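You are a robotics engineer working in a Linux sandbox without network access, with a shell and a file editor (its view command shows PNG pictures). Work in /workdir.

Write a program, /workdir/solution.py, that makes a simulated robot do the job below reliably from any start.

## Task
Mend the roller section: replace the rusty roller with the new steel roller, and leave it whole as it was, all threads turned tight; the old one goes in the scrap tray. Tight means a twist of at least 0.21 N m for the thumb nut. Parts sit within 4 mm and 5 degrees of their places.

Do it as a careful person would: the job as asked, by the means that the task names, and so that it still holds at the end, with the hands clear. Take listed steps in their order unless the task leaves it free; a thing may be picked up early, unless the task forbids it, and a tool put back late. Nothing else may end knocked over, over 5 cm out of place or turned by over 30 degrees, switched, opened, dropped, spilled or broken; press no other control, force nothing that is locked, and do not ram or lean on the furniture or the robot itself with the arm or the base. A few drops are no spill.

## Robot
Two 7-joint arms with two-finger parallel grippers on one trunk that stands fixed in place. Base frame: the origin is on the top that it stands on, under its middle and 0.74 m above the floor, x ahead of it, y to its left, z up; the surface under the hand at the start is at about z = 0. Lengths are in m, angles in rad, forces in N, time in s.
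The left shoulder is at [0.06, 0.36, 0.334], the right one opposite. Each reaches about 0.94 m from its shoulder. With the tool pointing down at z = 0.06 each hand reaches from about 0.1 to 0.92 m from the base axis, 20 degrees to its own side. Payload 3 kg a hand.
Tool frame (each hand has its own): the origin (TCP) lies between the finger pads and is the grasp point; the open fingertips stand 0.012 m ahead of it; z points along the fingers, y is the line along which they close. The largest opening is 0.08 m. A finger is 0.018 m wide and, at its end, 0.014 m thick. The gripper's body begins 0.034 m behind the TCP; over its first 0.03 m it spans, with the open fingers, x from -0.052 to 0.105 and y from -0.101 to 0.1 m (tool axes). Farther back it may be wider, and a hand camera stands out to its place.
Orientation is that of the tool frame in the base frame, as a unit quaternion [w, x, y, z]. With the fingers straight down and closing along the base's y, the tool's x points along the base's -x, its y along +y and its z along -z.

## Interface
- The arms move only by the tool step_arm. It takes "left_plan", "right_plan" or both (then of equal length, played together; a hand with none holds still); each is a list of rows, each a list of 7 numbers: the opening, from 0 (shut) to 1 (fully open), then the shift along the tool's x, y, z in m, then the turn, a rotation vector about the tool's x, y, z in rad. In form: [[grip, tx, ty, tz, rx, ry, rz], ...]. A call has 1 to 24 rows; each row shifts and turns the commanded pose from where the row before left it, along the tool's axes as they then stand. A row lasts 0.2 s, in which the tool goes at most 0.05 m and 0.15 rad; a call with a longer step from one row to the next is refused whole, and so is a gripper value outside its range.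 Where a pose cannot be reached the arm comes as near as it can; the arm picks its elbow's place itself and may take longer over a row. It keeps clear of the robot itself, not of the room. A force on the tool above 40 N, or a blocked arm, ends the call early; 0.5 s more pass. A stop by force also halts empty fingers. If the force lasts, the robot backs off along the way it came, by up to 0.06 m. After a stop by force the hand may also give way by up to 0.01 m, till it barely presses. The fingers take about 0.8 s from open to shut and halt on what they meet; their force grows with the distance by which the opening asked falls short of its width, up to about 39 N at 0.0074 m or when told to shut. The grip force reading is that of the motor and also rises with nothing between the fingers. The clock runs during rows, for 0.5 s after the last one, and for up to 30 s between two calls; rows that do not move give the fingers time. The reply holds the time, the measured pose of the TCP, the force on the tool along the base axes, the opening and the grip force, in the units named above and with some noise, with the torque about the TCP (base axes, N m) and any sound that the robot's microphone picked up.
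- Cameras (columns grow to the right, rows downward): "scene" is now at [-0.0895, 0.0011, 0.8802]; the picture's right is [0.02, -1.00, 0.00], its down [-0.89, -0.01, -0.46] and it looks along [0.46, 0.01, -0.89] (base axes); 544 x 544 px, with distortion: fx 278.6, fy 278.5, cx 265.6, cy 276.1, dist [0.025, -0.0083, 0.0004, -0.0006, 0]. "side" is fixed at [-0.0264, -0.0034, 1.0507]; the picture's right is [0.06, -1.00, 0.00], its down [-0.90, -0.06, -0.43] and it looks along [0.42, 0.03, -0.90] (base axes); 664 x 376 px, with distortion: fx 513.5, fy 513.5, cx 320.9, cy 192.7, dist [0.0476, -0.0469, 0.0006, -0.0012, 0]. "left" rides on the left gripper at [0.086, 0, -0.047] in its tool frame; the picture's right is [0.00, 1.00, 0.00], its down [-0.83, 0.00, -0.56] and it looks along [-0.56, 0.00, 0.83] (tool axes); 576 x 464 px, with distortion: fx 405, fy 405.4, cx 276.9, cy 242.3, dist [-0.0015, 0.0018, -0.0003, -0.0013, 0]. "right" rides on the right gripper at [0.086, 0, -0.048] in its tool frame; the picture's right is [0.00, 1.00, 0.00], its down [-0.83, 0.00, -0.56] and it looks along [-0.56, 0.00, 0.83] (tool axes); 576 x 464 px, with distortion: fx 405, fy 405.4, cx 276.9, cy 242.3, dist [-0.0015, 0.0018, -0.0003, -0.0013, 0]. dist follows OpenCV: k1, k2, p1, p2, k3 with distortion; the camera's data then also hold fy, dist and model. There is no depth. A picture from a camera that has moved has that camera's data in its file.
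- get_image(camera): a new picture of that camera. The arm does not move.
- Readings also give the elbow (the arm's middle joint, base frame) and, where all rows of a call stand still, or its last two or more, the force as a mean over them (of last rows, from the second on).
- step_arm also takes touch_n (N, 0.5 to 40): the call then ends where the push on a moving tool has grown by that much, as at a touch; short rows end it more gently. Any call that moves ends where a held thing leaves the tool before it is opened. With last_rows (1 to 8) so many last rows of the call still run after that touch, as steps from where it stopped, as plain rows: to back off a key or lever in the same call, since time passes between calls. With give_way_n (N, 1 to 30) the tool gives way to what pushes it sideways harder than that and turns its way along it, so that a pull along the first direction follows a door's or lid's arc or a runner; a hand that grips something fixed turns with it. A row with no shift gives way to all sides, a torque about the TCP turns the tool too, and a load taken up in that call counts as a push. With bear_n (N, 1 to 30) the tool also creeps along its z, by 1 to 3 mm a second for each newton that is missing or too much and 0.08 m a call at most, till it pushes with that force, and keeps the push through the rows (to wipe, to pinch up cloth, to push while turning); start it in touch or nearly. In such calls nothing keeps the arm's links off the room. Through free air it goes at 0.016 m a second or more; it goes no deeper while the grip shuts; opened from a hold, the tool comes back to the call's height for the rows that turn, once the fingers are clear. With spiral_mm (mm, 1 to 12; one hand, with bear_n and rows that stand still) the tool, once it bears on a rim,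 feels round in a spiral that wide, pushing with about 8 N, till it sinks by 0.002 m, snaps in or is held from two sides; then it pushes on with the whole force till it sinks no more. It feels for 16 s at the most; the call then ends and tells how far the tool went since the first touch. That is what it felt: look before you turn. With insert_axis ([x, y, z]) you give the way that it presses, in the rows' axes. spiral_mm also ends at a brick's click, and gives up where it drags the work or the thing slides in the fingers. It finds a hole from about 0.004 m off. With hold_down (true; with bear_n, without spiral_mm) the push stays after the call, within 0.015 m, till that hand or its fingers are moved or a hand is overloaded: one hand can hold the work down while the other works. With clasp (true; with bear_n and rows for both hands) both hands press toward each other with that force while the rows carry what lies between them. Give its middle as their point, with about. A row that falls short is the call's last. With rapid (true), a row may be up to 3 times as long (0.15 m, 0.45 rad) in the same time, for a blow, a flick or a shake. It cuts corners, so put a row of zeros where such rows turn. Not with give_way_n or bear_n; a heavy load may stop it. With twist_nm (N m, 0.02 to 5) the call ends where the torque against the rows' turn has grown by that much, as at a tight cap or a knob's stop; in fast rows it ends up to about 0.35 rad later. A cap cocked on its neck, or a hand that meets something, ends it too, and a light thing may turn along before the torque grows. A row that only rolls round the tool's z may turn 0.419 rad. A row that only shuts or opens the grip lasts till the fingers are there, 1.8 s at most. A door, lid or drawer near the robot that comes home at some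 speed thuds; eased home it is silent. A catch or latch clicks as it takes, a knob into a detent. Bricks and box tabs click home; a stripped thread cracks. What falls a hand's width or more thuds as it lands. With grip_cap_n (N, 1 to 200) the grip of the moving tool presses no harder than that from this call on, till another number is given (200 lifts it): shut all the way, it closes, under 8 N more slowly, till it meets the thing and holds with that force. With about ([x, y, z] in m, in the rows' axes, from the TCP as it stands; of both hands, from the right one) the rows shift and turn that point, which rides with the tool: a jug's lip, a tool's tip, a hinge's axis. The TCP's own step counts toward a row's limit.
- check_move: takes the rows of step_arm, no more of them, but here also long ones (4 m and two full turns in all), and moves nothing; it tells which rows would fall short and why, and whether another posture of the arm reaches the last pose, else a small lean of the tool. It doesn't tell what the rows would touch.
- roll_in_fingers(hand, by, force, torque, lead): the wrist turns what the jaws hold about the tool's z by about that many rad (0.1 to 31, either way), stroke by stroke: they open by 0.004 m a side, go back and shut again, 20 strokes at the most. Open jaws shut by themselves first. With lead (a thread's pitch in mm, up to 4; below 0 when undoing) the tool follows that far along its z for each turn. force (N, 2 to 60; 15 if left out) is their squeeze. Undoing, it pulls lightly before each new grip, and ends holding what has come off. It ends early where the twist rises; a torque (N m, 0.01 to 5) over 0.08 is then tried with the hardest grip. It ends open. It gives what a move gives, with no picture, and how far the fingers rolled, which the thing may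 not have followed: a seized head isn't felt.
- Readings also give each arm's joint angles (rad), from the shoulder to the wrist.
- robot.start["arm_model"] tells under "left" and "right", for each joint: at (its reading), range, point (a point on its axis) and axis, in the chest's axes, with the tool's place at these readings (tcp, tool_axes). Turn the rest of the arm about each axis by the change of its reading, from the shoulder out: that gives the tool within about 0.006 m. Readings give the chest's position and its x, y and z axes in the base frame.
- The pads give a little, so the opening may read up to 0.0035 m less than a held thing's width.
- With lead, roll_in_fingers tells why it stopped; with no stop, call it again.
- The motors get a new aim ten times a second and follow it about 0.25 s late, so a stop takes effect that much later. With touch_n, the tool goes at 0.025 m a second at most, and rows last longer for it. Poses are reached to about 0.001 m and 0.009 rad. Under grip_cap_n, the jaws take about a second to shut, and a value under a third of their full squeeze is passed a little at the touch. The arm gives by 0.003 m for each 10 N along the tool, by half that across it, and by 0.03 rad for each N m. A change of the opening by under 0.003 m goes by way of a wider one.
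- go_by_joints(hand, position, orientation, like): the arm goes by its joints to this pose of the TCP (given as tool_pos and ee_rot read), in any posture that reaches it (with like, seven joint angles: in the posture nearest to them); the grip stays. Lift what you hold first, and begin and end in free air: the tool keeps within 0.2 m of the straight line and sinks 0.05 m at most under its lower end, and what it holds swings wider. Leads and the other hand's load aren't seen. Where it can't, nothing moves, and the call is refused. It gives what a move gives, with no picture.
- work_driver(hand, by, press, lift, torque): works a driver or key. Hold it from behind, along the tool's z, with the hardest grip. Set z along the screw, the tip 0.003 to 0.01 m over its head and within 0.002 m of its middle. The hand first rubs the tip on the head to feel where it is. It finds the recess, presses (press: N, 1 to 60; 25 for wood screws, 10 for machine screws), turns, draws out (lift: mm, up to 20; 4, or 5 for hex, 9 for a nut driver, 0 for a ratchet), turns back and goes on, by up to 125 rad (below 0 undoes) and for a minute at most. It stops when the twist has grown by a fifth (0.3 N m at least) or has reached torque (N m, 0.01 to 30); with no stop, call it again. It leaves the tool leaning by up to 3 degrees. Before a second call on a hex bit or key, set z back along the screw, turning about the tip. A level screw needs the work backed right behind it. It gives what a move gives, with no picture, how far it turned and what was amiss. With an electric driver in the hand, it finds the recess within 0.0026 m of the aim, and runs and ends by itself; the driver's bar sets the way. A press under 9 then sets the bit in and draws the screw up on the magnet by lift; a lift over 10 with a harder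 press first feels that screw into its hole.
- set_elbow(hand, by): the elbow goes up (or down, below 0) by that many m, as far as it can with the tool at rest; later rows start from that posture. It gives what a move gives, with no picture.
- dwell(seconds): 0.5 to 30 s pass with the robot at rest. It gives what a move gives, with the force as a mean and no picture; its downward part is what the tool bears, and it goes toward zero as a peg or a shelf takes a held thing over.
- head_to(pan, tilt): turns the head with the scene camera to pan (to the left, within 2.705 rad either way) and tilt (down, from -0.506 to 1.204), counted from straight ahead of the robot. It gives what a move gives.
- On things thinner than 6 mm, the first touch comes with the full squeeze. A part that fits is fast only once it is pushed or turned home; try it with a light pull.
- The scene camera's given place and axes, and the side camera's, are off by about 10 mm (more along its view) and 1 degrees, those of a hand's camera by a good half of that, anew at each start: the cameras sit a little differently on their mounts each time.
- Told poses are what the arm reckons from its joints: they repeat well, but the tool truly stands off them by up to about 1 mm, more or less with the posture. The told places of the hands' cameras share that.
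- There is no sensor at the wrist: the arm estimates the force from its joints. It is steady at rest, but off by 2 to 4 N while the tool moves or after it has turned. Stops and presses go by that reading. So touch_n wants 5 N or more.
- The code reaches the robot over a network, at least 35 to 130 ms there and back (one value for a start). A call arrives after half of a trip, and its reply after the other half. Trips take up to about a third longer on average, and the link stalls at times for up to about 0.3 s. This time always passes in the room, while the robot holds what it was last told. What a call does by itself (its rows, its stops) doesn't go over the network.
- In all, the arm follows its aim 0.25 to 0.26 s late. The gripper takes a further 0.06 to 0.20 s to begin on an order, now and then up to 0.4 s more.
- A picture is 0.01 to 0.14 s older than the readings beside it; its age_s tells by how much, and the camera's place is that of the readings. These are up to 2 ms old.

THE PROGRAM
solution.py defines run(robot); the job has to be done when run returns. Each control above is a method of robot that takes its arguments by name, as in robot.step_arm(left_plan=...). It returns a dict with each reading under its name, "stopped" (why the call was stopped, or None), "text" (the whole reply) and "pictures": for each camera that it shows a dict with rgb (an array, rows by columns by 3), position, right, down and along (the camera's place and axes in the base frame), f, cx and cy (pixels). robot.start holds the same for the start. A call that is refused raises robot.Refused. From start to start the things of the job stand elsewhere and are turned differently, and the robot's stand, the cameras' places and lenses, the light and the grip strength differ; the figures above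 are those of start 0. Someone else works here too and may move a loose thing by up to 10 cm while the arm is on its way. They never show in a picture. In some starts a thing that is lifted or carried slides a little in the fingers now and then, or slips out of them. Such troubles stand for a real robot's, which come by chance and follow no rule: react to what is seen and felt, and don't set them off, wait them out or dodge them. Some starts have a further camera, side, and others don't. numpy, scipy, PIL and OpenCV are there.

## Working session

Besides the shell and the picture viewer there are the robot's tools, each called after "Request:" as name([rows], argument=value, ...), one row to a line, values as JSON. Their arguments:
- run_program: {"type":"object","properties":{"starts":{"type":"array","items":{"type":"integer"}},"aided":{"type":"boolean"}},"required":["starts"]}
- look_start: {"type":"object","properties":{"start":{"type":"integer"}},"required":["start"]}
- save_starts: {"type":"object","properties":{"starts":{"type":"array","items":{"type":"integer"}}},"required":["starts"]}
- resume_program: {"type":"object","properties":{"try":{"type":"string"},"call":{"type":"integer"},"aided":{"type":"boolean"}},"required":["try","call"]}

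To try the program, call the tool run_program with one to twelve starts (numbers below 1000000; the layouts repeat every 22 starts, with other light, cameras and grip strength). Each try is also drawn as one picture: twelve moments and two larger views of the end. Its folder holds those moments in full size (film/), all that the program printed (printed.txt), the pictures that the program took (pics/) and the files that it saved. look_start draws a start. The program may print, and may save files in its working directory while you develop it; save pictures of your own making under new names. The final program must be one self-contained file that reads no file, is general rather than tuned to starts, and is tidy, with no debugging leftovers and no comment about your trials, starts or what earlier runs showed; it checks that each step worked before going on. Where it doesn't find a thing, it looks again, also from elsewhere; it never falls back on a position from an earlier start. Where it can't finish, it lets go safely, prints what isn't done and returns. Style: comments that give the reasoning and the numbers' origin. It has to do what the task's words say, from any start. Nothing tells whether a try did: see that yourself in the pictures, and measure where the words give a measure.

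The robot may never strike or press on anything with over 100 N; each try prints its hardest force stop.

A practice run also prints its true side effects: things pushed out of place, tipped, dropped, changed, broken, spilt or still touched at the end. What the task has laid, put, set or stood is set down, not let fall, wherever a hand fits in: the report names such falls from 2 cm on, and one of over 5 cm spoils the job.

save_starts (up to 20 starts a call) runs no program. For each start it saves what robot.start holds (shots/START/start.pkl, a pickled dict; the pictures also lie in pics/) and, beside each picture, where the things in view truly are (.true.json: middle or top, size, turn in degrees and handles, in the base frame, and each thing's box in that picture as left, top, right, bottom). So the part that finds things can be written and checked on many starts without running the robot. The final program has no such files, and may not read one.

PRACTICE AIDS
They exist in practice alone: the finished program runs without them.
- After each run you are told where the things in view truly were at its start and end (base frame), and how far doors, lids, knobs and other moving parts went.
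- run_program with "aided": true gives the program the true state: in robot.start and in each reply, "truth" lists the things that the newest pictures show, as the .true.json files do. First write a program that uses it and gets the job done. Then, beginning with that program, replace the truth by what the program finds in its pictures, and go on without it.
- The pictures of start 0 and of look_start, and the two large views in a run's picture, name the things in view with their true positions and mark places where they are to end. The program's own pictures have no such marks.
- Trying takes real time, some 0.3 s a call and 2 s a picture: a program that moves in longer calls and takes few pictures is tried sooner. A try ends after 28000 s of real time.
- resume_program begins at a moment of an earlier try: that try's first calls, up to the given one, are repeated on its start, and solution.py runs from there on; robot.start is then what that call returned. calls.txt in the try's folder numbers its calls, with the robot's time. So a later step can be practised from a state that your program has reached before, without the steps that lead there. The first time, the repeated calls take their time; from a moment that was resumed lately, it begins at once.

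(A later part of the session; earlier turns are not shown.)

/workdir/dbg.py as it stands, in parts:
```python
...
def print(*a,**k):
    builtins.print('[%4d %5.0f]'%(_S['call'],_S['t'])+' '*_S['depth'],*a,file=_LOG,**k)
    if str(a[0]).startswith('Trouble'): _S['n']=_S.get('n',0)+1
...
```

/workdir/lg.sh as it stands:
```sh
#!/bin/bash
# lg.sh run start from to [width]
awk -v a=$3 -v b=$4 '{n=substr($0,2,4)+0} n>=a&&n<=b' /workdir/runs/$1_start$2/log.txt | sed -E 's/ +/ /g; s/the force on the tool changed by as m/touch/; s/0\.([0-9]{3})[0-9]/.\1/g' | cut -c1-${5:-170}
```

```bash
cd /workdir; ./lg.sh 016 110 497 900 170 | grep -v unreach | grep -v measure| head -90
```

```text
[ 497 802] grasp thumb nut [ 0.375 -.097 .086 .003 -.002 -.969] hold 0.0 gap .028 F 43.3
[ 497 802] unscrew thumb nut left
[ 531 878] check_hold thumb nut True 0.14 [-1.1 -0.2 -7.9 0. 1.9 0. ] ERR [-1.2 -0.5 1.7] 0.0 tilt 0 | 0:4/70 1:5/21
[ 540 885] stop: touch z .088 F [0.2, 0.2, -0.4] grip .028 41.8
[ 541 886] stop: touch z .088 F [-0.1, -0.3, 0.5] grip .028 42.0
[ 541 886] seat thumb nut off [-0.3 0.6 7.9]
[ 541 886] screw_on thumb nut left
[ 542 887] stop: the torque grew by the amount asked; z .088 F [0.1, -0.9, 1.1] grip .028 41.4
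[ 547 894] stop: the torque grew by the amount asked; z .087 F [-0.6, 1.4, 2.0] grip .028 21.2
[ 547 894] spin stopped after -1.66 {'twist_nm': 0.18, 'grip_cap_n': 22}
[ 550 899] stop: the torque grew by the amount asked; z .087 F [-0.3, -1.1, 1.2] grip .028 19.8
[ 550 899] spin stopped after -0.83 {'twist_nm': 0.18, 'grip_cap_n': 22}
[ 553 903] stop: the torque grew by the amount asked; z .086 F [-0.4, 1.4, 0.2] grip .029 20.5
[ 553 903] spin stopped after -1.04 {'twist_nm': 0.18, 'grip_cap_n': 22}
[ 556 908] stop: the torque grew by the amount asked; z .085 F [1.1, 1.2, 0.2] grip .029 20.7
[ 556 908] spin stopped after -1.70 {'twist_nm': 0.18, 'grip_cap_n': 22}
[ 559 914] stop: the torque grew by the amount asked; z .084 F [-0.9, 0.2, 0.9] grip .028 19.2
[ 559 914] spin stopped after -2.42 {'twist_nm': 0.18, 'grip_cap_n': 22}
[ 562 919] stop: the torque grew by the amount asked; z .083 F [1.2, 3.9, 2.6] grip .029 21.1
[ 562 919] spin stopped after -1.01 {'twist_nm': 0.18, 'grip_cap_n': 22}
[ 566 924] stop: the torque grew by the amount asked; z .081 F [-0.6, 0.1, -0.1] grip .028 43.5
[ 566 924] spin stopped after -0.10 {'rate': 0.04, 'twist_nm': 0.3, 'grip_cap_n': 200}
[ 570 930] stop: the torque grew by the amount asked; z .081 F [1.9, 0.6, 1.3] grip .028 43.5
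[ 570 930] spin stopped after -0.20 {'rate': 0.04, 'twist_nm': 0.26, 'grip_cap_n': 200}
[ 575 934] Trouble: the thumb nut does not sit in its place.
[ 575 934] recover left
[ 577 937] put_on thumb nut left
[ 597 952] grasp thumb nut [ .375 -.098 .086 .001 .000 -.967] hold 0.0 gap .028 F 43.1
[ 597 952] unscrew thumb nut left
[ 631 1031] check_hold thumb nut True 0.16 [-0.1 -0.3 -8.6 0.1 1. 0. ] ERR [-1.3 -0.8 1.2] 0.0 tilt 0 | 0:8/70 1:5/21
[ 638 1037] stop: touch z .089 F [0.6, -1.7, 0.9] grip .028 43.0
[ 639 1038] stop: touch z .089 F [-0.2, 0.1, 0.2] grip .028 42.9
[ 639 1038] seat thumb nut off [-0.2 0.2 7.8]
[ 639 1038] screw_on thumb nut left
[ 640 1040] stop: the torque grew by the amount asked; z .089 F [0.0, 1.3, -1.3] grip .028 42.7
[ 645 1046] stop: the torque grew by the amount asked; z .088 F [0.6, -0.9, 0.5] grip .028 19.8
[ 645 1046] spin stopped after -0.97 {'twist_nm': 0.18, 'grip_cap_n': 22}
[ 648 1051] stop: the torque grew by the amount asked; z .087 F [-1.7, 0.9, 1.3] grip .029 20.0
[ 648 1051] spin stopped after -0.55 {'twist_nm': 0.18, 'grip_cap_n': 22}
[ 651 1056] stop: the torque grew by the amount asked; z .086 F [0.3, -1.9, 1.2] grip .028 18.2
[ 651 1056] spin stopped after -1.38 {'twist_nm': 0.18, 'grip_cap_n': 22}
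[ 654 1060] stop: the torque grew by the amount asked; z .086 F [-2.4, 1.4, 2.9] grip .029 20.2
[ 654 1060] spin stopped after -1.23 {'twist_nm': 0.18, 'grip_cap_n': 22}
[ 657 1065] stop: the torque grew by the amount asked; z .084 F [3.3, -0.9, 1.0] grip .028 20.4
[ 657 1065] spin stopped after -0.53 {'twist_nm': 0.18, 'grip_cap_n': 22}
[ 660 1069] stop: the torque grew by the amount asked; z .083 F [-1.1, 0.7, -0.3] grip .028 21.4
[ 660 1069] spin stopped after -0.72 {'twist_nm': 0.18, 'grip_cap_n': 22}
[ 665 1082] stop: the torque grew by the amount asked; z .081 F [-0.8, 0.3, 0.8] grip .028 43.3
[ 665 1082] spin stopped after -1.13 {'rate': 0.04, 'twist_nm': 0.3, 'grip_cap_n': 200}
[ 669 1092] stop: the torque grew by the amount asked; z .081 F [-1.0, 1.8, 2.9] grip .028 42.8
[ 669 1092] spin stopped after -0.58 {'rate': 0.04, 'twist_nm': 0.26, 'grip_cap_n': 200}
[ 673 1099] stop: the torque grew by the amount asked; z .082 F [2.7, 1.6, -0.3] grip .028 43.2
[ 673 1099] spin stopped after -0.34 {'rate': 0.04, 'twist_nm': 0.26, 'grip_cap_n': 200}
[ 677 1108] stop: the torque grew by the amount asked; z .080 F [0.5, 0.5, -0.8] grip .028 43.1
[ 677 1108] spin stopped after -0.80 {'rate': 0.04, 'twist_nm': 0.26, 'grip_cap_n': 200}
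[ 677 1108] Trouble: the nut does not get tight.
[ 677 1108] recover left
[ 679 1110] put_on thumb nut left
[ 699 1126] grasp thumb nut [ .375 -.097 .087 -.005 -.002 -.967] hold 0.0 gap .028 F 43.2
[ 699 1126] unscrew thumb nut left
[ 733 1203] check_hold thumb nut True 0.18 [ -0.3 -0.5 -10.3 0. 1.7 0. ] ERR [ 0. -0.2 0.1] 0.0 tilt 0 | 0:11/87 1:7/21
[ 742 1210] stop: touch z .090 F [-0.1, 0.0, 0.3] grip .029 42.9
[ 743 1212] stop: touch z .090 F [0.2, 0.0, 0.5] grip .029 43.0
[ 743 1212] seat thumb nut off [ 0.8 -0. 6.9]
[ 743 1212] screw_on thumb nut left
[ 744 1215] stop: the torque grew by the amount asked; z .089 F [-0.2, 1.8, 2.5] grip .029 43.2
[ 749 1222] stop: the torque grew by the amount asked; z .088 F [1.1, -1.2, 0.0] grip .028 21.4
[ 749 1222] spin stopped after -0.35 {'twist_nm': 0.18, 'grip_cap_n': 22}
[ 752 1226] stop: the torque grew by the amount asked; z .086 F [-1.8, -1.1, 2.3] grip .029 19.3
[ 752 1226] spin stopped after -1.14 {'twist_nm': 0.18, 'grip_cap_n': 22}
[ 755 1231] stop: the torque grew by the amount asked; z .086 F [0.8, 0.4, 1.7] grip .028 20.2
[ 755 1231] spin stopped after -0.29 {'twist_nm': 0.18, 'grip_cap_n': 22}
[ 758 1234] stop: the torque grew by the amount asked; z .084 F [0.1, -0.9, -3.8] grip .029 20.4
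[ 758 1234] spin stopped after -0.18 {'twist_nm': 0.18, 'grip_cap_n': 22}
[ 761 1239] stop: the torque grew by the amount asked; z .083 F [-1.5, 1.2, 3.1] grip .028 20.4
[ 761 1239] spin stopped after -1.19 {'twist_nm': 0.18, 'grip_cap_n': 22}
[ 766 1250] stop: the torque grew by the amount asked; z .081 F [1.3, 0.9, 0.4] grip .029 42.7
[ 766 1250] spin stopped after -1.07 {'rate': 0.04, 'twist_nm': 0.3, 'grip_cap_n': 200}
[ 770 1260] stop: the torque grew by the amount asked; z .081 F [0.2, 0.1, 0.3] grip .029 42.3
[ 770 1260] spin stopped after -0.70 {'rate': 0.04, 'twist_nm': 0.26, 'grip_cap_n': 200}
[ 774 1267] stop: the torque grew by the amount asked; z .081 F [2.2, 0.5, -1.7] grip .028 42.7
[ 774 1267] spin stopped after -0.32 {'rate': 0.04, 'twist_nm': 0.26, 'grip_cap_n': 200}
[ 778 1277] stop: the torque grew by the amount asked; z .081 F [0.7, 0.2, 1.0] grip .029 42.6
[ 778 1277] spin stopped after -0.72 {'rate': 0.04, 'twist_nm': 0.26, 'grip_cap_n': 200}
[ 778 1277] Trouble: the nut does not get tight.
[ 778 1277] recover left
[ 780 1279] put_on thumb nut left
[ 794 1291] grasp thumb nut [ .375 -.098 .086 .006 -.003 -.969] hold 0.0 gap .029 F 43.6
[ 794 1291] unscrew thumb nut left
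[ 828 1368] check_hold thumb nut True 0.09 [ 0.1 -0.2 -8.3 0.1 -0.7 0. ] ERR [-0.3 0.1 0.6] 0.0 tilt 0 | 0:8/91 1:2/23
```

```bash
cd /workdir; grep -l "twist_nm\|roll_in" ex*.py; for r in 005 006 007 008 009; do echo == $r; wc -l runs/${r}_start0/printed.txt; done; grep -n "twist_nm\|roll_in" ex*.py | cut -c1-220
```

```text
ex2.py
ex6.py
ex7.py
== 005
54 runs/005_start0/printed.txt
== 006
43 runs/006_start0/printed.txt
== 007
47 runs/007_start0/printed.txt
== 008
40 runs/008_start0/printed.txt
== 009
28 runs/009_start0/printed.txt
ex2.py:20:        rep=robot.roll_in_fingers(hand='right',by=-6.283,force=30,lead=-1.25); A.take(rep); txt(rep); shot('roll')
ex6.py:9:    rep=spin(A,3.4,-3.4/6.283*0.00125,0.3,twist_nm=0.2); tot+=3.4; A.log('first'); print(tr())
ex6.py:14:        rep=spin(A,4.8,-4.8/6.283*0.00125,0.3,pre=1,twist_nm=0.2); A.log('stroke'); print(tr())
ex7.py:12:        rep=spin(A,by,0,grip,rate=rate,twist_nm=tw)
ex7.py:21:        rep=robot.roll_in_fingers(hand='right',by=3,force=30,torque=tq,lead=1.25); A.take(rep); txt(rep); A.sync(); A.log('r'); print(tr())
```

```bash
cd /workdir; ./lg.sh 016 110 828 1100 170 | grep -v unreach | grep -v measure| head -60; cat ex6.py; cut -c1-200 runs/008_start0/printed.txt
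```

```text
[ 828 1368] check_hold thumb nut True 0.09 [ 0.1 -0.2 -8.3 0.1 -0.7 0. ] ERR [-0.3 0.1 0.6] 0.0 tilt 0 | 0:8/91 1:2/23
[ 833 1372] stop: touch z .088 F [-2.0, 1.7, -0.6] grip .028 43.0
[ 834 1373] stop: touch z .088 F [0.1, 0.3, 0.7] grip .028 43.0
[ 834 1373] seat thumb nut off [0.2 0.3 7.3]
[ 834 1373] screw_on thumb nut left
[ 835 1379] stop: the torque grew by the amount asked; z .088 F [0.9, 1.2, 2.1] grip .028 42.9
[ 840 1387] stop: the torque grew by the amount asked; z .087 F [-2.0, 1.2, 0.1] grip .028 20.9
[ 840 1387] spin stopped after -1.90 {'twist_nm': 0.18, 'grip_cap_n': 22}
[ 843 1393] stop: the torque grew by the amount asked; z .086 F [-1.5, -0.3, -0.3] grip .029 20.0
[ 843 1393] spin stopped after -1.80 {'twist_nm': 0.18, 'grip_cap_n': 22}
[ 846 1399] stop: the torque grew by the amount asked; z .085 F [2.2, -0.2, 2.7] grip .028 21.1
[ 846 1399] spin stopped after -2.17 {'twist_nm': 0.18, 'grip_cap_n': 22}
[ 849 1404] stop: the torque grew by the amount asked; z .084 F [-1.5, 1.7, -1.2] grip .028 19.1
[ 849 1404] spin stopped after -0.97 {'twist_nm': 0.18, 'grip_cap_n': 22}
[ 852 1408] stop: the torque grew by the amount asked; z .084 F [1.3, 1.3, 0.4] grip .028 20.2
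[ 852 1408] spin stopped after -0.17 {'twist_nm': 0.18, 'grip_cap_n': 22}
[ 861 1430] stop: the torque grew by the amount asked; z .081 F [0.7, 0.3, 1.6] grip .029 42.8
[ 861 1430] spin stopped after -0.15 {'rate': 0.04, 'twist_nm': 0.26, 'grip_cap_n': 200}
[ 866 1434] Trouble: the thumb nut does not sit in its place.
[ 866 1434] recover left
[ 866 1434] Not done: ABORT
[ 866 1434] END cpu 53
def run(robot):
    A=Arm(robot,'right'); A.grip=0.3
    N=('thumb nut',)
    def tz(): return A.rep['right_torque'][2]
    def tr(): 
        r=robot.get_image(camera='right'); return [(t['centre'],t['yaw'],t['tilt']) for t in r['truth'] if t['name']=='thumb nut' and t['centre'][1]<0]
    A.go(A.p+[0,0,-0.001],hold=2); A.log('press')
    tot=0
    rep=spin(A,3.4,-3.4/6.283*0.00125,0.3,twist_nm=0.2); tot+=3.4; A.log('first'); print(tr())
    for k in range(9):
        spin(A,-4.8,0,0.5,pre=1)
        q=A.rep['right_joint angles'][6]
        R0=A.mR
        rep=spin(A,4.8,-4.8/6.283*0.00125,0.3,pre=1,twist_nm=0.2); A.log('stroke'); print(tr())
        if rep['stopped']: break
    A.sync()
    A.go(grip=0.5,hold=2); A.log('open'); print(tr())
    q=A.rep['right_joint angles'][6]
    spin(A,-1.5-q,0,0.5)
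    spin(A,0.3,0,0.5,rate=0.05,post=3); A.log('free turn')
    A.go(grip=0,hold=3); A.log('shut')
    for k in range(14):
        spin(A,0.05,0,0,rate=0.025,post=3); print(k,'Tz',tz(),'gap',A.gap,'lag',np.round(Rot.from_matrix(A.R.T@A.mR).as_rotvec()[2],3),A.force,tr() if k%2 else '',A.rep['text'].split('head pan')[1][25:])
        if abs(tz())>0.6: break
    A.go(grip=0.5,hold=3); A.log('open'); print(tr())
press t 178.2 pos [ 0.3743 -0.0985  0.0872] err [0. 0. 1.] [0. 0. 0.] F [-1.9  0.   3.1] T [-0.1, -0.1, 0.09] gap 0.0286 22.7 q [-1.22, -0.368, 2.066, 2.637, 0.812, 0.454, -1.854]
first t 180.7 pos [ 0.374  -0.0977  0.0859] err [-0.3  0.8  0.4] [-0.     0.     0.003] F [-1.1  8.   2.8] T [-0.57, 0.54, -0.21] gap 0.0286 23.4 q [-0.927, -0.85, 1.813, 2.574, 1.302, 0.86, 1.265]
[([0.374, -0.098, 0.079], -7.0, 0)]
stroke t 187.5 pos [ 0.3741 -0.0989  0.0846] err [-0.2 -0.4  0. ] [-0.002  0.001  0.   ] F [-3.   5.1  0. ] T [-0.6, 0.25, -0.3] gap 0.0288 21.8 q [-0.934, -0.845, 1.82, 2.576, 1.307, 0.852, 1.257]
[([0.374, -0.098, 0.078], 83.0, 0)]
stroke t 194.8 pos [ 0.374  -0.0985  0.0831] err [-0.3  0.  -0.5] [-0.     0.     0.003] F [-2.5  5.4 -0.2] T [-0.58, 0.37, -0.22] gap 0.0286 26.1 q [-0.934, -0.852, 1.826, 2.574, 1.311, 0.853, 1.26]
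[([0.374, -0.098, 0.077], 173.0, 0)]
stroke t 201.8 pos [ 0.374  -0.0987  0.0822] err [-0.3 -0.2 -0.5] [-0.     0.003 -0.001] F [-0.9  4.9  0.2] T [-0.47, 0.34, -0.22] gap 0.0288 22.2 q [-0.939, -0.852, 1.829, 2.573, 1.314, 0.855, 1.253]
[([0.374, -0.098, 0.076], -97.0, 0)]
stroke t 209.2 pos [ 0.3741 -0.0989  0.0807] err [-0.2 -0.4 -1. ] [-0.001 -0.001  0.   ] F [-2.9  4.6  0.2] T [-0.37, 0.25, -0.31] gap 0.0288 22.6 q [-0.939, -0.859, 1.833, 2.571, 1.319, 0.855, 1.255]
[([0.374, -0.098, 0.075], -7.0, 0)]
stroke t 217.3 pos [ 0.374  -0.0988  0.0798] err [-0.3 -0.3 -0.9] [-0.002  0.001 -0.003] F [-4.2  7.8 -0.7] T [-0.65, 0.24, -0.18] gap 0.0288 22.2 q [-0.939, -0.869, 1.833, 2.571, 1.333, 0.866, 1.243]
[([0.374, -0.098, 0.074], 83.0, 0)]
stroke t 224.3 pos [ 0.3741 -0.0984  0.0784] err [-0.2  0.1 -1.4] [ 0.001 -0.001  0.003] F [-3.3  5.1  0.4] T [-0.73, 0.18, -0.36] gap 0.0288 22.3 q [-0.939, -0.88, 1.836, 2.567, 1.337, 0.871, 1.25]
[([0.374, -0.098, 0.073], 173.0, 0)]
stroke t 231.1 pos [ 0.374  -0.0988  0.0775] err [-0.3 -0.3 -1.3] [-0.001 -0.001 -0.001] F [-5.   4.2  0.2] T [-0.54, 0.01, -0.27] gap 0.0288 22.4 q [-0.942, -0.883, 1.84, 2.567, 1.342, 0.871, 1.243]
[([0.374, -0.098, 0.072], -97.0, 0)]
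stopped in row 7 (right hand): the torque grew by the amount asked; the commanded pose is now the measured one
stroke t 236.9 pos [ 0.3738 -0.0979  0.0768] err [0. 0. 0.] [0. 0. 0.] F [ 0.2 -0.4 -1.7] T [-0.12, -0.01, 0.09] gap 0.0288 22.2 q [-1.159, -0.497, 2.033, 2.604, 1.019, 0.531, -1.745]
[([0.374, -0.098, 0.072], 174.0, 0)]
open t 238.3 pos [ 0.3738 -0.0979  0.0768] err [0. 0. 0.] [ 0.002 -0.001  0.01 ] F [-0.6  0.3 -1.2] T [-0.08, 0.09, 0.03] gap 0.0398 0.1 q [-1.159, -0.499, 2.033, 2.604, 1.019, 0.531, -1.737]
[([0.374, -0.098, 0.072], 173.0, 0)]
free turn t 241.5 pos [ 0.3739 -0.0977  0.077 ] err [0.1 0.2 0.2] [ 0.002 -0.003  0.007] F [-1.6  2.1  0.3] T [-0.21, 0.11, 0.01] gap 0.0398 0.0 q [-1.096, -0.572, 1.981, 2.594, 1.107, 0.593, -1.253]
shut t 243.1 pos [ 0.374  -0.0978  0.0769] err [0.2 0.1 0.1] [ 0.002 -0.003  0.007] F [-0.8  1.8 -0.6] T [-0.2, 0.14, 0.03] gap 0.0286 39.0 q [-1.096, -0.572, 1.981, 2.594, 1.107, 0.593, -1.253]
0 Tz 0.19 gap 0.0286 lag 0.001 [-1.2  1.6 -0.3]  
1 Tz 0.12 gap 0.0286 lag -0.003 [-3.5  2.3  1. ] [([0.374, -0.098, 0.072], 168.0, 0)] 
2 Tz 0.01 gap 0.0286 lag 0.001 [-0.3  2.8  0.1]  
3 Tz 0.27 gap 0.0286 lag -0.003 [-2.5  1.2 -0.4] [([0.374, -0.098, 0.072], 163.0, 0)] 
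4 Tz 0.0 gap 0.0286 lag -0.006 [-1.   1.7 -0.9]  
5 Tz 0.12 gap 0.0286 lag -0.005 [ 0.5  2.  -1.1] [([0.374, -0.098, 0.072], 159.0, 0)] 
6 Tz 0.38 gap 0.0288 lag -0.008 [-1.5  2.4 -1.8]  
7 Tz 0.39 gap 0.029 lag -0.008 [-1.1  2.8 -0.9] [([0.374, -0.098, 0.072], 157.0, 0)] 
8 Tz 0.15 gap 0.0292 lag -0.002 [2.8 3.3 0.2]  
9 Tz 0.25 gap 0.0293 lag -0.001 [-1.1  2.4 -0.2] [([0.374, -0.098, 0.072], 156.0, 0)] 
10 Tz 0.0 gap 0.0293 lag -0.004 [-2.6  1.8 -1.3]  
11 Tz 0.06 gap 0.0293 lag 0.005 [-0.5  0.7 -1.6] [([0.374, -0.098, 0.072], 156.0, 0)] 
12 Tz 0.11 gap 0.0292 lag 0.0 [-1.9  0.7 -0.1]  
13 Tz 0.14 gap 0.029 lag 0.004 [-1.8  1.6 -0.5] [([0.374, -0.098, 0.072], 156.0, 0)] 
open t 267.0 pos [ 0.3735 -0.098   0.0767] err [-0.3 -0.1 -0.1] [-0.002  0.003  0.006] F [-2.1  1.8 -1.3] T [-0.19, 0.15, -0.03] gap 0.04 0.1 q [-1.038, -0.665, 1.927, 2.581, 1.189, 0.682, -0.6]
[([0.374, -0.098, 0.072], 156.0, 0)]
```

```bash
cd /workdir; cat ex7.py; cut -c1-420 runs/009_start0/printed.txt; echo; cat ex2.py | sed -n 10,30p; grep -n -i "roll" runs/004_start0/printed.txt | cut -c1-300 | head
```

```text
def run(robot):
    A=Arm(robot,'right'); A.grip=0.5
    def tz(): return A.rep['right_torque'][2]
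    def tr(): 
        r=robot.get_image(camera='right'); return [(t['centre'],t['yaw'],t['tilt']) for t in r['truth'] if t['name']=='thumb nut' and t['centre'][1]<0]
    p0=A.mp.copy();R0=A.mR.copy()
    def test(tw,rate,grip,by=0.7):
        A.go(p0,R0,grip=0.5)
        spin(A,-0.3,0,0.5,rate=0.3); spin(A,0.3,0,0.5,rate=rate)
        A.go(grip=grip,hold=2)
        Ra=A.mR
        rep=spin(A,by,0,grip,rate=rate,twist_nm=tw)
        print('tw',tw,'rate',rate,'grip',grip,'stop',bool(rep['stopped']),'turned',round(Rot.from_matrix(Ra.T@A.mR).as_rotvec()[2],3),'Tz',tz(),'gap',A.gap)
        A.go(grip=0.5)
    for tw in (0.2,0.3,0.4,0.5,0.7):
        test(tw,0.04,0); print(tr())
    for tw in (0.1,0.15,0.2):
        test(tw,0.04,0.55)
    A.go(p0,R0,grip=0.5)
    for tq in (0.3,0.45):
        rep=robot.roll_in_fingers(hand='right',by=3,force=30,torque=tq,lead=1.25); A.take(rep); txt(rep); A.sync(); A.log('r'); print(tr())
stopped in row 5 (right hand): the torque grew by the amount asked; the commanded pose is now the measured one
tw 0.2 rate 0.04 grip 0 stop True turned 0.113 Tz -0.14 gap 0.0286
[([0.374, -0.098, 0.072], 156.0, 0)]
stopped in row 6 (right hand): the torque grew by the amount asked; the commanded pose is now the measured one
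tw 0.3 rate 0.04 grip 0 stop True turned 0.143 Tz -0.29 gap 0.0286
[([0.374, -0.098, 0.072], 156.0, 0)]
stopped in row 6 (right hand): the torque grew by the amount asked; the commanded pose is now the measured one
tw 0.4 rate 0.04 grip 0 stop True turned 0.145 Tz -0.02 gap 0.0286
[([0.374, -0.098, 0.072], 156.0, 0)]
stopped in row 6 (right hand): the torque grew by the amount asked; the commanded pose is now the measured one
tw 0.5 rate 0.04 grip 0 stop True turned 0.155 Tz 0.01 gap 0.0286
[([0.374, -0.098, 0.072], 155.0, 0)]
tw 0.7 rate 0.04 grip 0 stop False turned 0.687 Tz 0.27 gap 0.0286
[([0.374, -0.098, 0.072], 155.0, 0)]
tw 0.1 rate 0.04 grip 0.55 stop False turned 0.699 Tz -0.15 gap 0.0436
tw 0.15 rate 0.04 grip 0.55 stop False turned 0.705 Tz -0.06 gap 0.0436
tw 0.2 rate 0.04 grip 0.55 stop False turned 0.701 Tz -0.01 gap 0.0436
t: 362.5
fingers rolled: 0.192
strokes: 2
stopped: the twist at the wrist rose to the torque asked for
r t 362.5 pos [ 0.3739 -0.0981  0.0761] err [0. 0. 0.] [0. 0. 0.] F [-1.7  2.   1.4] T [-0.11, -0.16, -0.05] gap 0.0457 0.0 q [-1.045, -0.661, 1.934, 2.58, 1.176, 0.674, -0.415]
[([0.374, -0.098, 0.072], 154.0, 0)]
t: 381.1
fingers rolled: 3.002
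strokes: 3
r t 381.1 pos [ 0.3744 -0.0991  0.076 ] err [0. 0. 0.] [0. 0. 0.] F [-1.6  2.5  1.4] T [-0.23, 0.01, -0.15] gap 0.0443 0.1 q [-1.012, -0.721, 1.908, 2.578, 1.23, 0.717, 0.454]
[([0.374, -0.098, 0.072], 153.0, 0)]

        r=robot.get_image(camera=A.side)
        print('   ',[(t['name'],t['centre'],t['yaw'],t['tilt']) for t in r['truth'] if t['name'] in('thumb nut','yellow keeper bar','roller section frame')])
    def txt(rep):
        print('\n'.join(l for l in rep['text'].split('\n') if not l.startswith(('left_','right_','chest','head'))))
        print({k:v for k,v in rep.items() if k not in('text','truth','pictures') and not k.startswith(('left_','right_','chest','head'))})
    n=nuts[0]
    A.go(n+[0,0,0.1],down(yaw),grip=0.55)
    A.go([n[0],n[1],0.080],hold=2); shot('at nut')
    A.go(grip=0,hold=4); shot('shut')
    for k in range(6):
        rep=robot.roll_in_fingers(hand='right',by=-6.283,force=30,lead=-1.25); A.take(rep); txt(rep); shot('roll')
        if A.gap<0.031: break
    A.sync()
    A.go(A.p+[0,0,0.03],grip=0,step=0.01); shot('lifted')
2:    [('roller section frame', [0.354, 0.014, 0.039], -80.0, 0), ('yellow keeper bar', [0.334, 0.127, 0.057], -80.0, 0), ('yellow keeper bar', [0.374, -0.098, 0.057], -80.0, 0), ('thumb nut', [0.334, 0.127, 0.072], -80.0, 0), ('thumb nut', [0.374, -0.098, 0.072], -80.0, 0)]
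4:    [('roller section frame', [0.354, 0.014, 0.039], -80.0, 0), ('yellow keeper bar', [0.334, 0.127, 0.057], -80.0, 0), ('yellow keeper bar', [0.374, -0.098, 0.057], -80.0, 0), ('thumb nut', [0.334, 0.127, 0.072], -80.0, 0), ('thumb nut', [0.374, -0.098, 0.072], -80.0, 0)]
6:fingers rolled: -6.283
8:{'stopped': None, 't': 31.8, 'fingers rolled': -6.283, 'strokes': 3}
9:roll t 31.8 pos [ 0.3747 -0.0971  0.0815] err [0.7 0.9 1.5] [ 0.007 -0.009  3.14 ] F [ 1.6 -4.1  0.6] T [0.33, -0.21, 0.12] gap 0.0454 0.1 q [-0.318, 0.291, 0.887, 2.648, -0.649, 0.386, -2.155]
10:    [('roller section frame', [0.354, 0.014, 0.039], -80.0, 0), ('yellow keeper bar', [0.334, 0.127, 0.057], -80.0, 0), ('yellow keeper bar', [0.374, -0.098, 0.057], -80.0, 0), ('thumb nut', [0.334, 0.127, 0.072], -80.0, 0), ('thumb nut', [0.374, -0.098, 0.073], -80.0, 0)]
12:fingers rolled: -6.283
14:{'stopped': None, 't': 66.3, 'fingers rolled': -6.283, 'strokes': 3}
15:roll t 66.3 pos [ 0.3748 -0.0971  0.0833] err [0.8 0.9 3.3] [ 0.014 -0.018  3.132] F [ 0.9 -2.8  1.1] T [0.18, -0.28, 0.17] gap 0.0454 0.1 q [-0.3, 0.279, 0.88, 2.648, -0.611, 0.393, -2.19]
16:    [('roller section frame', [0.354, 0.014, 0.039], -80.0, 0), ('yellow keeper bar', [0.334, 0.127, 0.057], -80.0, 0), ('yellow keeper bar', [0.374, -0.098, 0.057], -80.0, 0), ('thumb nut', [0.334, 0.127, 0.072], -80.0, 0), ('thumb nut', [0.374, -0.098, 0.074], -80.0, 0)]
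```

```bash
cd /workdir; for s in 111 126 131 129 121 122; do echo == $s; ./lg.sh 016 $s 0 3000 130 | grep -E "screw_on|spin stopped|seat thumb|confirm thumb|Trouble" | head -40; done
```

```text
== 111
[ 311 580] Trouble: the keeper was not found.
[ 692 1140] seat thumb nut off [ 0.6 -0.6 7.9]
[ 692 1140] screw_on thumb nut right
[ 704 1171] spin stopped after -4.31 {'twist_nm': 0.18, 'grip_cap_n': 22}
[ 707 1180] spin stopped after -4.77 {'twist_nm': 0.18, 'grip_cap_n': 22}
[ 713 1197] spin stopped after -3.43 {'twist_nm': 0.18, 'grip_cap_n': 22}
[ 733 1258] Trouble: the nut does not get tight.
[ 791 1352] Trouble: the thumb nut does not go in.
[ 831 1405] seat thumb nut off [ 1. -0.8 8.1]
[ 831 1405] screw_on thumb nut right
[ 837 1417] spin stopped after -2.82 {'twist_nm': 0.18, 'grip_cap_n': 22}
[ 840 1425] spin stopped after -2.91 {'twist_nm': 0.18, 'grip_cap_n': 22}
[ 843 1433] spin stopped after -3.91 {'twist_nm': 0.18, 'grip_cap_n': 22}
[ 846 1442] spin stopped after -4.72 {'twist_nm': 0.18, 'grip_cap_n': 22}
[ 852 1458] spin stopped after -3.89 {'twist_nm': 0.18, 'grip_cap_n': 22}
[ 872 1518] Trouble: the nut does not get tight.
[ 935 1620] seat thumb nut off [ 0.4 -0.5 7.7]
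[ 935 1620] screw_on thumb nut right
[ 942 1640] spin stopped after -4.79 {'twist_nm': 0.18, 'grip_cap_n': 22}
[ 951 1665] spin stopped after -2.69 {'twist_nm': 0.18, 'grip_cap_n': 22}
[ 954 1671] spin stopped after -1.86 {'twist_nm': 0.18, 'grip_cap_n': 22}
[ 966 1700] spin stopped after -0.89 {'twist_nm': 0.18, 'grip_cap_n': 22}
[ 970 1708] spin stopped after -0.30 {'rate': 0.04, 'twist_nm': 0.3, 'grip_cap_n': 200}
[ 974 1715] spin stopped after -0.29 {'rate': 0.04, 'twist_nm': 0.26, 'grip_cap_n': 200}
[ 978 1721] spin stopped after -0.10 {'rate': 0.04, 'twist_nm': 0.26, 'grip_cap_n': 200}
[ 983 1727] confirm thumb nut off [ 0.9 0.5 -0.2 2.5 -1.1]
[1066 1834] seat thumb nut off [ 0.8 -0.2 7.2]
[1066 1834] screw_on thumb nut left
[1073 1852] spin stopped after -0.09 {'twist_nm': 0.18, 'grip_cap_n': 22}
[1097 1916] spin stopped after -4.49 {'twist_nm': 0.18, 'grip_cap_n': 22}
[1101 1923] spin stopped after -0.19 {'rate': 0.04, 'twist_nm': 0.3, 'grip_cap_n': 200}
[1105 1930] spin stopped after -0.16 {'rate': 0.04, 'twist_nm': 0.26, 'grip_cap_n': 200}
[1110 1934] confirm thumb nut off [-0.1 -0.2 0.1 -4.4 -2.1]
== 126
[ 403 702] seat thumb nut off [0.2 0.3 6.8]
[ 403 702] screw_on thumb nut left
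[ 414 734] spin stopped after -0.25 {'twist_nm': 0.18, 'grip_cap_n': 22}
[ 435 788] spin stopped after -0.17 {'twist_nm': 0.18, 'grip_cap_n': 22}
[ 439 793] spin stopped after -0.00 {'rate': 0.04, 'twist_nm': 0.3, 'grip_cap_n': 200}
[ 443 798] spin stopped after -0.01 {'rate': 0.04, 'twist_nm': 0.26, 'grip_cap_n': 200}
[ 448 802] confirm thumb nut off [-0.3 0.8 0. -3.8 -1.3]
[ 527 901] Trouble: the thumb nut does not go in.
[ 537 912] seat thumb nut off [-0.1 -0.6 6.8]
[ 537 912] screw_on thumb nut right
[ 546 933] spin stopped after -0.08 {'twist_nm': 0.18, 'grip_cap_n': 22}
[ 555 954] spin stopped after -1.02 {'twist_nm': 0.18, 'grip_cap_n': 22}
[ 574 1010] spin stopped after -0.22 {'rate': 0.04, 'twist_nm': 0.26, 'grip_cap_n': 200}
[ 579 1016] confirm thumb nut off [-0.1 -0. 2. 3.1 -2.6]
== 131
[ 436 703] seat thumb nut off [-0.4 0.1 8. ]
[ 436 703] screw_on thumb nut left
[ 463 774] spin stopped after -4.76 {'twist_nm': 0.18, 'grip_cap_n': 22}
[ 467 781] spin stopped after -0.03 {'rate': 0.04, 'twist_nm': 0.3, 'grip_cap_n': 200}
[ 471 786] spin stopped after -0.03 {'rate': 0.04, 'twist_nm': 0.26, 'grip_cap_n': 200}
[ 476 790] confirm thumb nut off [-0.1 0.3 -0. -3.4 -2.3]
[ 566 910] seat thumb nut off [-0. 0.3 7.2]
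[ 566 910] screw_on thumb nut left
[ 585 959] spin stopped after -0.15 {'twist_nm': 0.18, 'grip_cap_n': 22}
[ 599 996] spin stopped after -0.45 {'rate': 0.04, 'twist_nm': 0.26, 'grip_cap_n': 200}
[ 604 1010] Trouble: the nut does not get tight.
[ 670 1114] Trouble: the thumb nut does not go in.
[ 712 1164] seat thumb nut off [0.1 0. 7.1]
[ 712 1164] screw_on thumb nut left
[ 719 1180] spin stopped after -0.10 {'twist_nm': 0.18, 'grip_cap_n': 22}
[ 725 1193] spin stopped after -0.05 {'twist_nm': 0.18, 'grip_cap_n': 22}
[ 746 1247] spin stopped after -0.99 {'twist_nm': 0.18, 'grip_cap_n': 22}
[ 750 1254] spin stopped after -0.17 {'rate': 0.04, 'twist_nm': 0.3, 'grip_cap_n': 200}
[ 754 1260] spin stopped after -0.16 {'rate': 0.04, 'twist_nm': 0.26, 'grip_cap_n': 200}
[ 759 1264] confirm thumb nut off [-0.6 0.3 0. -3. 0.9]
== 129
[ 218 434] Trouble: the part slipped out of the fingers.
[ 462 800] seat thumb nut off [-0. -0.4 7. ]
[ 462 800] screw_on thumb nut left
[ 468 809] spin stopped after -0.65 {'twist_nm': 0.18, 'grip_cap_n': 22}
[ 471 813] spin stopped after -0.22 {'twist_nm': 0.18, 'grip_cap_n': 22}
[ 474 818] spin stopped after -1.01 {'twist_nm': 0.18, 'grip_cap_n': 22}
[ 477 822] spin stopped after -0.62 {'twist_nm': 0.18, 'grip_cap_n': 22}
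[ 480 826] spin stopped after -0.64 {'twist_nm': 0.18, 'grip_cap_n': 22}
[ 490 858] spin stopped after -1.13 {'rate': 0.04, 'twist_nm': 0.26, 'grip_cap_n': 200}
[ 494 865] spin stopped after -0.26 {'rate': 0.04, 'twist_nm': 0.26, 'grip_cap_n': 200}
[ 499 870] Trouble: the thumb nut does not sit in its place.
[ 564 974] seat thumb nut off [ 0.1 -0.3 7.1]
[ 564 974] screw_on thumb nut left
[ 571 990] spin stopped after -1.05 {'twist_nm': 0.18, 'grip_cap_n': 22}
[ 574 995] spin stopped after -1.40 {'twist_nm': 0.18, 'grip_cap_n': 22}
[ 577 1000] spin stopped after -0.87 {'twist_nm': 0.18, 'grip_cap_n': 22}
[ 580 1004] spin stopped after -1.32 {'twist_nm': 0.18, 'grip_cap_n': 22}
[ 583 1009] spin stopped after -1.66 {'twist_nm': 0.18, 'grip_cap_n': 22}
[ 587 1020] spin stopped after -0.68 {'rate': 0.04, 'twist_nm': 0.3, 'grip_cap_n': 200}
[ 591 1031] spin stopped after -0.69 {'rate': 0.04, 'twist_nm': 0.26, 'grip_cap_n': 200}
[ 600 1058] spin stopped after -0.84 {'rate': 0.04, 'twist_nm': 0.26, 'grip_cap_n': 200}
[ 600 1058] Trouble: the nut does not get tight.
[ 665 1162] seat thumb nut off [ 0.5 -0.3 6.4]
[ 665 1162] screw_on thumb nut left
[ 672 1178] spin stopped after -0.94 {'twist_nm': 0.18, 'grip_cap_n': 22}
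[ 675 1182] spin stopped after -1.15 {'twist_nm': 0.18, 'grip_cap_n': 22}
[ 678 1187] spin stopped after -1.17 {'twist_nm': 0.18, 'grip_cap_n': 22}
[ 681 1192] spin stopped after -1.62 {'twist_nm': 0.18, 'grip_cap_n': 22}
[ 690 1220] spin stopped after -0.41 {'rate': 0.04, 'twist_nm': 0.26, 'grip_cap_n': 200}
[ 699 1244] spin stopped after -0.13 {'rate': 0.04, 'twist_nm': 0.26, 'grip_cap_n': 200}
[ 704 1248] Trouble: the thumb nut does not sit in its place.
[ 770 1353] seat thumb nut off [-0.2 -0.2 6.9]
[ 770 1353] screw_on thumb nut left
[ 777 1370] spin stopped after -1.43 {'twist_nm': 0.18, 'grip_cap_n': 22}
[ 780 1375] spin stopped after -0.43 {'twist_nm': 0.18, 'grip_cap_n': 22}
[ 783 1380] spin stopped after -0.91 {'twist_nm': 0.18, 'grip_cap_n': 22}
[ 786 1385] spin stopped after -2.04 {'twist_nm': 0.18, 'grip_cap_n': 22}
[ 789 1390] spin stopped after -0.98 {'twist_nm': 0.18, 'grip_cap_n': 22}
[ 798 1418] spin stopped after -0.85 {'rate': 0.04, 'twist_nm': 0.26, 'grip_cap_n': 200}
[ 802 1427] spin stopped after -0.46 {'rate': 0.04, 'twist_nm': 0.26, 'grip_cap_n': 200}
== 121
[ 219 410] Trouble: the left arm stopped in row 10 (left hand): the held thing left the tool; the commanded pose is now the measur
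[ 270 510] Trouble: it found no way there; nothing moved.
[ 457 695] Trouble: the thumb nut was not found.
[ 565 888] Trouble: the hand met something on its way.
[ 576 906] Trouble: the hand met something on its way.
== 122
[ 387 716] Trouble: the new roller does not sit in its place.
[ 529 1153] Trouble: the frame was not found.
[ 663 1605] Trouble: the frame was not found.
```

```bash
cd /workdir; cat > solution.py <<'EOF'
import numpy as np
def run(robot):
    S='left'
    print(sorted(robot.start.keys()))
    def tr():
        r=robot.get_image(camera=S); return [(t['centre'],t['yaw'],t['tilt']) for t in r['truth'] if t['name']=='thumb nut' and t['centre'][2]>0.06]
    def show(tag,r):
        print(tag,'t',r['t'],(r['stopped'] or '')[:22],r[S+'_tool_pos'],'F',r[S+'_wrist_force'],'T',r[S+'_torque'],r[S+'_finger_gap'],r[S+'_finger_force'],'q',np.round(r[S+'_joint angles'],2).tolist())
    def spin(g,by,dz=0,rate=0.41,**k):
        n=int(abs(by)/rate)+1
        return robot.step_arm(**{S+'_plan':[[g,0,0,0,0,0,0]]+[[g,0,0,dz/n,0,0,by/n]]*n},**k)
    L=0.00125/6.283
    r=robot.dwell(seconds=0.5); show('start',r); print(tr())
    q=r[S+'_joint angles'][6]
    r=spin(0,2.5,2.5*L,rate=0.14); show('first',r); print(tr())
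    print('dq',r[S+'_joint angles'][6]-q)
    for k in range(3):
        r=spin(0.525,-4.0); show('back',r)
        r=spin(0.525,4.0,twist_nm=0.18); show('free',r)
        if r['stopped']: break
    for k in range(3):
        r=robot.step_arm(**{S+'_plan':[[0.525,0,0,0,0,0,0]]*2})
        q=r[S+'_joint angles'][6]
        sgn=1
        r=spin(0.525,-3.0 if k==0 else -tot); show('back',r); q0=r[S+'_joint angles'][6]
        r=spin(0,3.0,3*L,twist_nm=0.18,grip_cap_n=22); show('grip',r); print(tr())
        tot=abs(r[S+'_joint angles'][6]-q0)+0.01
EOF
```

```text
(no output)
```

Request:
resume_program(try="016_start110", call=440, aided=true)

```text
start 110: the program ran to its end; ended at 738 s after 18 calls; force stops 0; side effects: rs nut1 is still touched; picture: runs/017_start110/film.png
truly, at the start (base frame, m): roller section frame middle [0.354, 0.014, 0.039], turned -80.0 degrees; steel roller middle [0.244, -0.006, 0.045], turned -80.0 degrees; steel roller middle [0.273, 0.345, 0.028], turned -71.0 degrees; steel roller middle [0.391, 0.021, 0.045], turned -80.0 degrees; steel roller middle [0.465, 0.034, 0.045], turned -80.0 degrees; yellow keeper bar middle [0.334, 0.127, 0.057], turned -80.0 degrees; yellow keeper bar middle [0.374, -0.098, 0.057], turned -80.0 degrees; thumb nut middle [0.334, 0.127, 0.072], turned -80.0 degrees; thumb nut middle [0.374, -0.098, 0.072], turned -80.0 degrees; rusty roller middle [0.317, 0.008, 0.045], turned -80.0 degrees; scrap tray top [0.265, -0.315, 0.004], turned -90.0 degrees; tool box lid middle [0.689, 0.47, 0.167], turned to -0.0 degrees (shut 0.0, open 105.0); leaflet middle [0.695, -0.045, 0.133], turned -91.0 degrees; scrap tray middle [0.265, -0.315, 0.02], turned -90.0 degrees; safety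 goggles middle [0.68, -0.52, 0.037], turned -65.0 degrees; tool box middle [0.69, 0.47, 0.062], turned -92.0 degrees
truly, at the end (base frame, m): roller section frame middle [0.354, 0.015, 0.039], turned -80.0 degrees; steel roller middle [0.244, -0.006, 0.045], turned -80.0 degrees; steel roller middle [0.317, 0.008, 0.045], turned -80.0 degrees; steel roller middle [0.391, 0.021, 0.045], turned -80.0 degrees; steel roller middle [0.465, 0.034, 0.045], turned -80.0 degrees; yellow keeper bar middle [0.431, 0.485, 0.007], turned -148.0 degrees; yellow keeper bar middle [0.375, -0.098, 0.057], turned -80.0 degrees; thumb nut middle [0.414, 0.245, 0.008], turned -172.0 degrees; thumb nut middle [0.375, -0.098, 0.078], turned -70.0 degrees; rusty roller middle [0.266, -0.315, 0.024], turned 89.0 degrees; scrap tray top [0.265, -0.315, 0.004], turned -90.0 degrees; scrap tray middle [0.265, -0.315, 0.02], turned -90.0 degrees; leaflet middle [0.695, -0.045, 0.133], turned -91.0 degrees
truly, parts that move: tool box lid turns from 0 (shut) to 105 (open) degrees: -0 at the start, -0 to -0 on the way, -0 at the end
['arm_model', 'chest axes', 'chest position', 'head pan, tilt', "left joints allow a turn about the tool's z of", 'left_ee_rot', 'left_elbow', 'left_finger_force', 'left_finger_gap', 'left_joint angles', 'left_tool_pos', 'left_torque', 'left_wrist_force', 'pictures', 'right_ee_rot', 'right_elbow', 'right_finger_force', 'right_finger_gap', 'right_joint angles', 'right_tool_pos', 'right_torque', 'right_wrist_force', 'stopped', 'stopped in row 3 (left hand)', 't', 'text', 'truth']
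start t 711.5  [0.3799, -0.0969, 0.088] F [0.1, 0.2, 0.3] T [0.1, 0.03, 0.02] 0.0285 42.4 q [1.35, 0.46, -0.38, 2.18, 0.32, 0.55, 0.91]
[([0.375, -0.098, 0.079], -61.0, 0)]
first t 716.0  [0.3716, -0.101, 0.0875] F [-19.9, -10.9, 0.8] T [0.27, -0.6, 0.47] 0.0285 42.7 q [0.84, 0.43, 0.13, 2.19, -0.08, 0.52, -1.31]
[([0.375, -0.098, 0.079], 152.0, 0)]
dq -2.2199999999999998
back t 719.6  [0.3804, -0.0964, 0.0888] F [0.7, 0.7, 0.9] T [0.08, 0.08, -0.11] 0.0425 0.1 q [1.88, 0.7, -0.91, 2.13, 0.86, 0.74, 2.08]
free t 722.0 stopped in row 9 (left [0.3799, -0.0975, 0.0879] F [-1.4, -1.1, -1.2] T [0.13, -0.33, 0.31] 0.0425 0.0 q [1.4, 0.48, -0.42, 2.17, 0.36, 0.56, -0.37]
back t 725.5  [0.3792, -0.0975, 0.0884] F [-0.8, -0.1, -1.1] T [0.14, 0.0, -0.21] 0.0425 0.0 q [2.06, 0.92, -1.13, 2.1, 1.12, 0.94, 2.07]
grip t 728.0 stopped in row 6 (left [0.3743, -0.0982, 0.0874] F [-0.7, 0.9, 1.5] T [-0.01, -0.32, 0.22] 0.0289 19.8 q [1.97, 0.78, -1.0, 2.12, 0.97, 0.82, 0.91]
[([0.375, -0.098, 0.078], 78.0, 0)]
back t 730.8  [0.3744, -0.0977, 0.0873] F [0.0, 0.0, 0.3] T [-0.23, 0.04, -0.06] 0.0417 0.1 q [2.06, 0.91, -1.12, 2.1, 1.11, 0.93, 2.01]
grip t 733.2 stopped in row 5 (left [0.3743, -0.0982, 0.0873] F [0.3, -0.8, 3.0] T [0.12, -0.25, 0.3] 0.0289 18.5 q [1.98, 0.79, -1.02, 2.12, 0.98, 0.82, 1.0]
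[([0.375, -0.098, 0.078], 22.0, 0)]
back t 735.7  [0.3746, -0.098, 0.0876] F [1.5, 0.0, -1.1] T [-0.11, 0.12, 0.16] 0.0417 0.1 q [2.07, 0.91, -1.12, 2.11, 1.11, 0.92, 1.97]
grip t 738.4 stopped in row 7 (left [0.3746, -0.0978, 0.0873] F [-2.0, -1.3, 3.7] T [0.23, -0.49, -0.01] 0.0289 21.1 q [1.92, 0.73, -0.95, 2.13, 0.9, 0.77, 0.46]
[([0.375, -0.098, 0.078], -70.0, 0)]
```

```bash
cd /workdir; cat > solution.py <<'EOF'
import numpy as np
def run(robot):
    S='left'
    def tr():
        r=robot.get_image(camera=S); return [(t['centre'],t['yaw'],t['tilt']) for t in r['truth'] if t['name']=='thumb nut' and t['centre'][2]>0.06]
    def show(tag,r):
        print(tag,'t',r['t'],(r['stopped'] or '')[:60],r[S+'_tool_pos'],'F',r[S+'_wrist_force'],'T',r[S+'_torque'][2],r[S+'_finger_gap'],'q7',r[S+'_joint angles'][6],r.get('fingers rolled'),r.get('strokes'))
    print(robot.start["left joints allow a turn about the tool's z of"])
    r=robot.step_arm(left_plan=[[0,0,0,0,0,0,0.125]]*8,about=[0.005,0,0]); show('first',r); print(tr())
    r=robot.step_arm(left_plan=[[0.55,0,0,0,0,0,0]]*2+[[0.55,0.005,0,0,0,0,0]]+[[0.55,0,0,0,0,0,0]]*2); show('centre',r)
    for k in range(8):
        r=robot.roll_in_fingers(hand=S,by=15,force=20,torque=0.3,lead=1.25); show('roll',r); print(tr())
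        if r['stopped'] and r[S+'_tool_pos'][2]<0.0815 and r['fingers rolled']<0.5: break
    print(r['text'][-300:])
EOF
./lg.sh 016 111 775 792 200 | grep -v unreach;  ./lg.sh 016 126 512 538 200 | grep -v unreach; ./lg.sh 016 131 655 671 200 | grep -v unreach
```

```text
[ 781 1344] check_hold thumb nut True 0.17 [ 0.2 0.4 -9.2 0.1 0.9 -0. ] ERR [ 0.1 -0.3 0. ] 0.0 tilt 0 | 0:10/85 1:6/21
[ 782 1344] measure frame 0.92 [ .293 -.037 -.000 0. -0.004 -.118] d [-0.1 0.1 0. 0.5 -1.4 0.2] ERR [ 0.6 0.5 -0.3] 0.2 tilt 0 | 0:13/15 2:25/25 6:51/51 7:17/23 8:50/50 10:6/6 22:15/17 23:10/10
[ 790 1351] stop: touch z .094 F [-0.5, -1.3, -0.4] grip .028 33.3
[ 791 1352] stop: touch z .094 F [0.8, -0.3, -0.4] grip .028 33.3
[ 791 1352] Trouble: the thumb nut does not go in.
[ 791 1352] recover right
[ 792 1353] park right
[ 792 1353] free_spots thumb nut [0.325 0.17 4.5923] room 0.074
[ 512 885] grasp thumb nut [ .365 .352 0.017 -.002 .001 2.7307] hold -0.005 gap .029 F 36.8
[ 517 892] check_hold thumb nut True 0.92 [-4.9 0.2 -9.8 0. -9. 0. ] ERR [-1. -0.4 0.4] 0.0 tilt 1 | 0:70/79 1:20/20
[ 518 892] measure frame 0.83 [.250 .037 .000 .000 .002 .012] d [ 0.7 0.5 0.1 0.4 -0.3 -0.3] ERR [-0.7 0.4 0.6] -0.3 tilt 0 | 0:8/15 1:1/3 2:16/16 6:48/48 7:23/24 8:47/47 10:6/6 22:22/23 23:10/10 
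[ 526 900] stop: touch z .094 F [0.7, -1.6, 0.1] grip 0.029 37.7
[ 527 901] stop: touch z .094 F [-0.2, -1.8, 0.1] grip 0.029 36.6
[ 527 901] Trouble: the thumb nut does not go in.
[ 527 901] recover right
[ 528 902] put_on thumb nut right
[ 531 906] check_hold thumb nut True 0.93 [-4.9 0.3 -9.9 0.1 -8.7 0. ] ERR [-0.4 -0.2 0.2] 0.0 tilt 0 | 0:71/79 1:20/20
[ 532 906] measure frame 0.92 [.250 .037 .000 .000 .002 .013] d [-0.1 0. -0. -0.2 0. 1.2] ERR [-0.8 0.4 0.6] -0.2 tilt 0 | 0:7/14 1:1/2 2:17/17 6:47/47 7:23/24 8:46/46 10:6/7 22:23/23 23:10/10
[ 535 909] stop: touch z .094 F [-0.8, -0.3, 0.3] grip 0.029 37.1
[ 536 910] stop: touch z .089 F [1.6, -1.1, 0.7] grip 0.029 37.0
[ 537 912] stop: touch z .089 F [0.7, 0.0, -0.2] grip 0.029 36.5
[ 537 912] seat thumb nut off [-0.1 -0.6 6.8]
[ 537 912] screw_on thumb nut right
[ 538 917] stop: the torque grew by the amount asked; z .088 F [-2.2, -1.4, 0.0] grip .028 36.7
[ 660 1107] check_hold thumb nut True 0.52 [ 9.8 -0. -7.6 0. 7.6 -0. ] ERR [10.3 -0.3 2.2] 0.0 tilt 0 | 0:25/48 1:8/10
[ 661 1107] measure frame 0.84 [ .393 -.027 .000 -.000 -.000 -.026] d [ 0.2 0.2 0.1 0.1 -0.1 -0.4] ERR [-0.4 -1.5 0.5] -0.5 tilt 0 | 6:51/51 7:13/17 8:51/51 10:3/5 12:47/47 13:1/9 16:0/3 22:24/24 23:1
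[ 669 1113] stop: touch z .095 F [-0.6, 0.6, -0.7] grip .028 36.8
[ 670 1114] stop: touch z .095 F [0.3, -0.8, 0.3] grip .028 36.7
[ 670 1114] Trouble: the thumb nut does not go in.
[ 670 1114] recover left
[ 671 1115] park left
[ 671 1115] free_spots thumb nut [ 0.43 0.2 -1.9915] room 0.070
```

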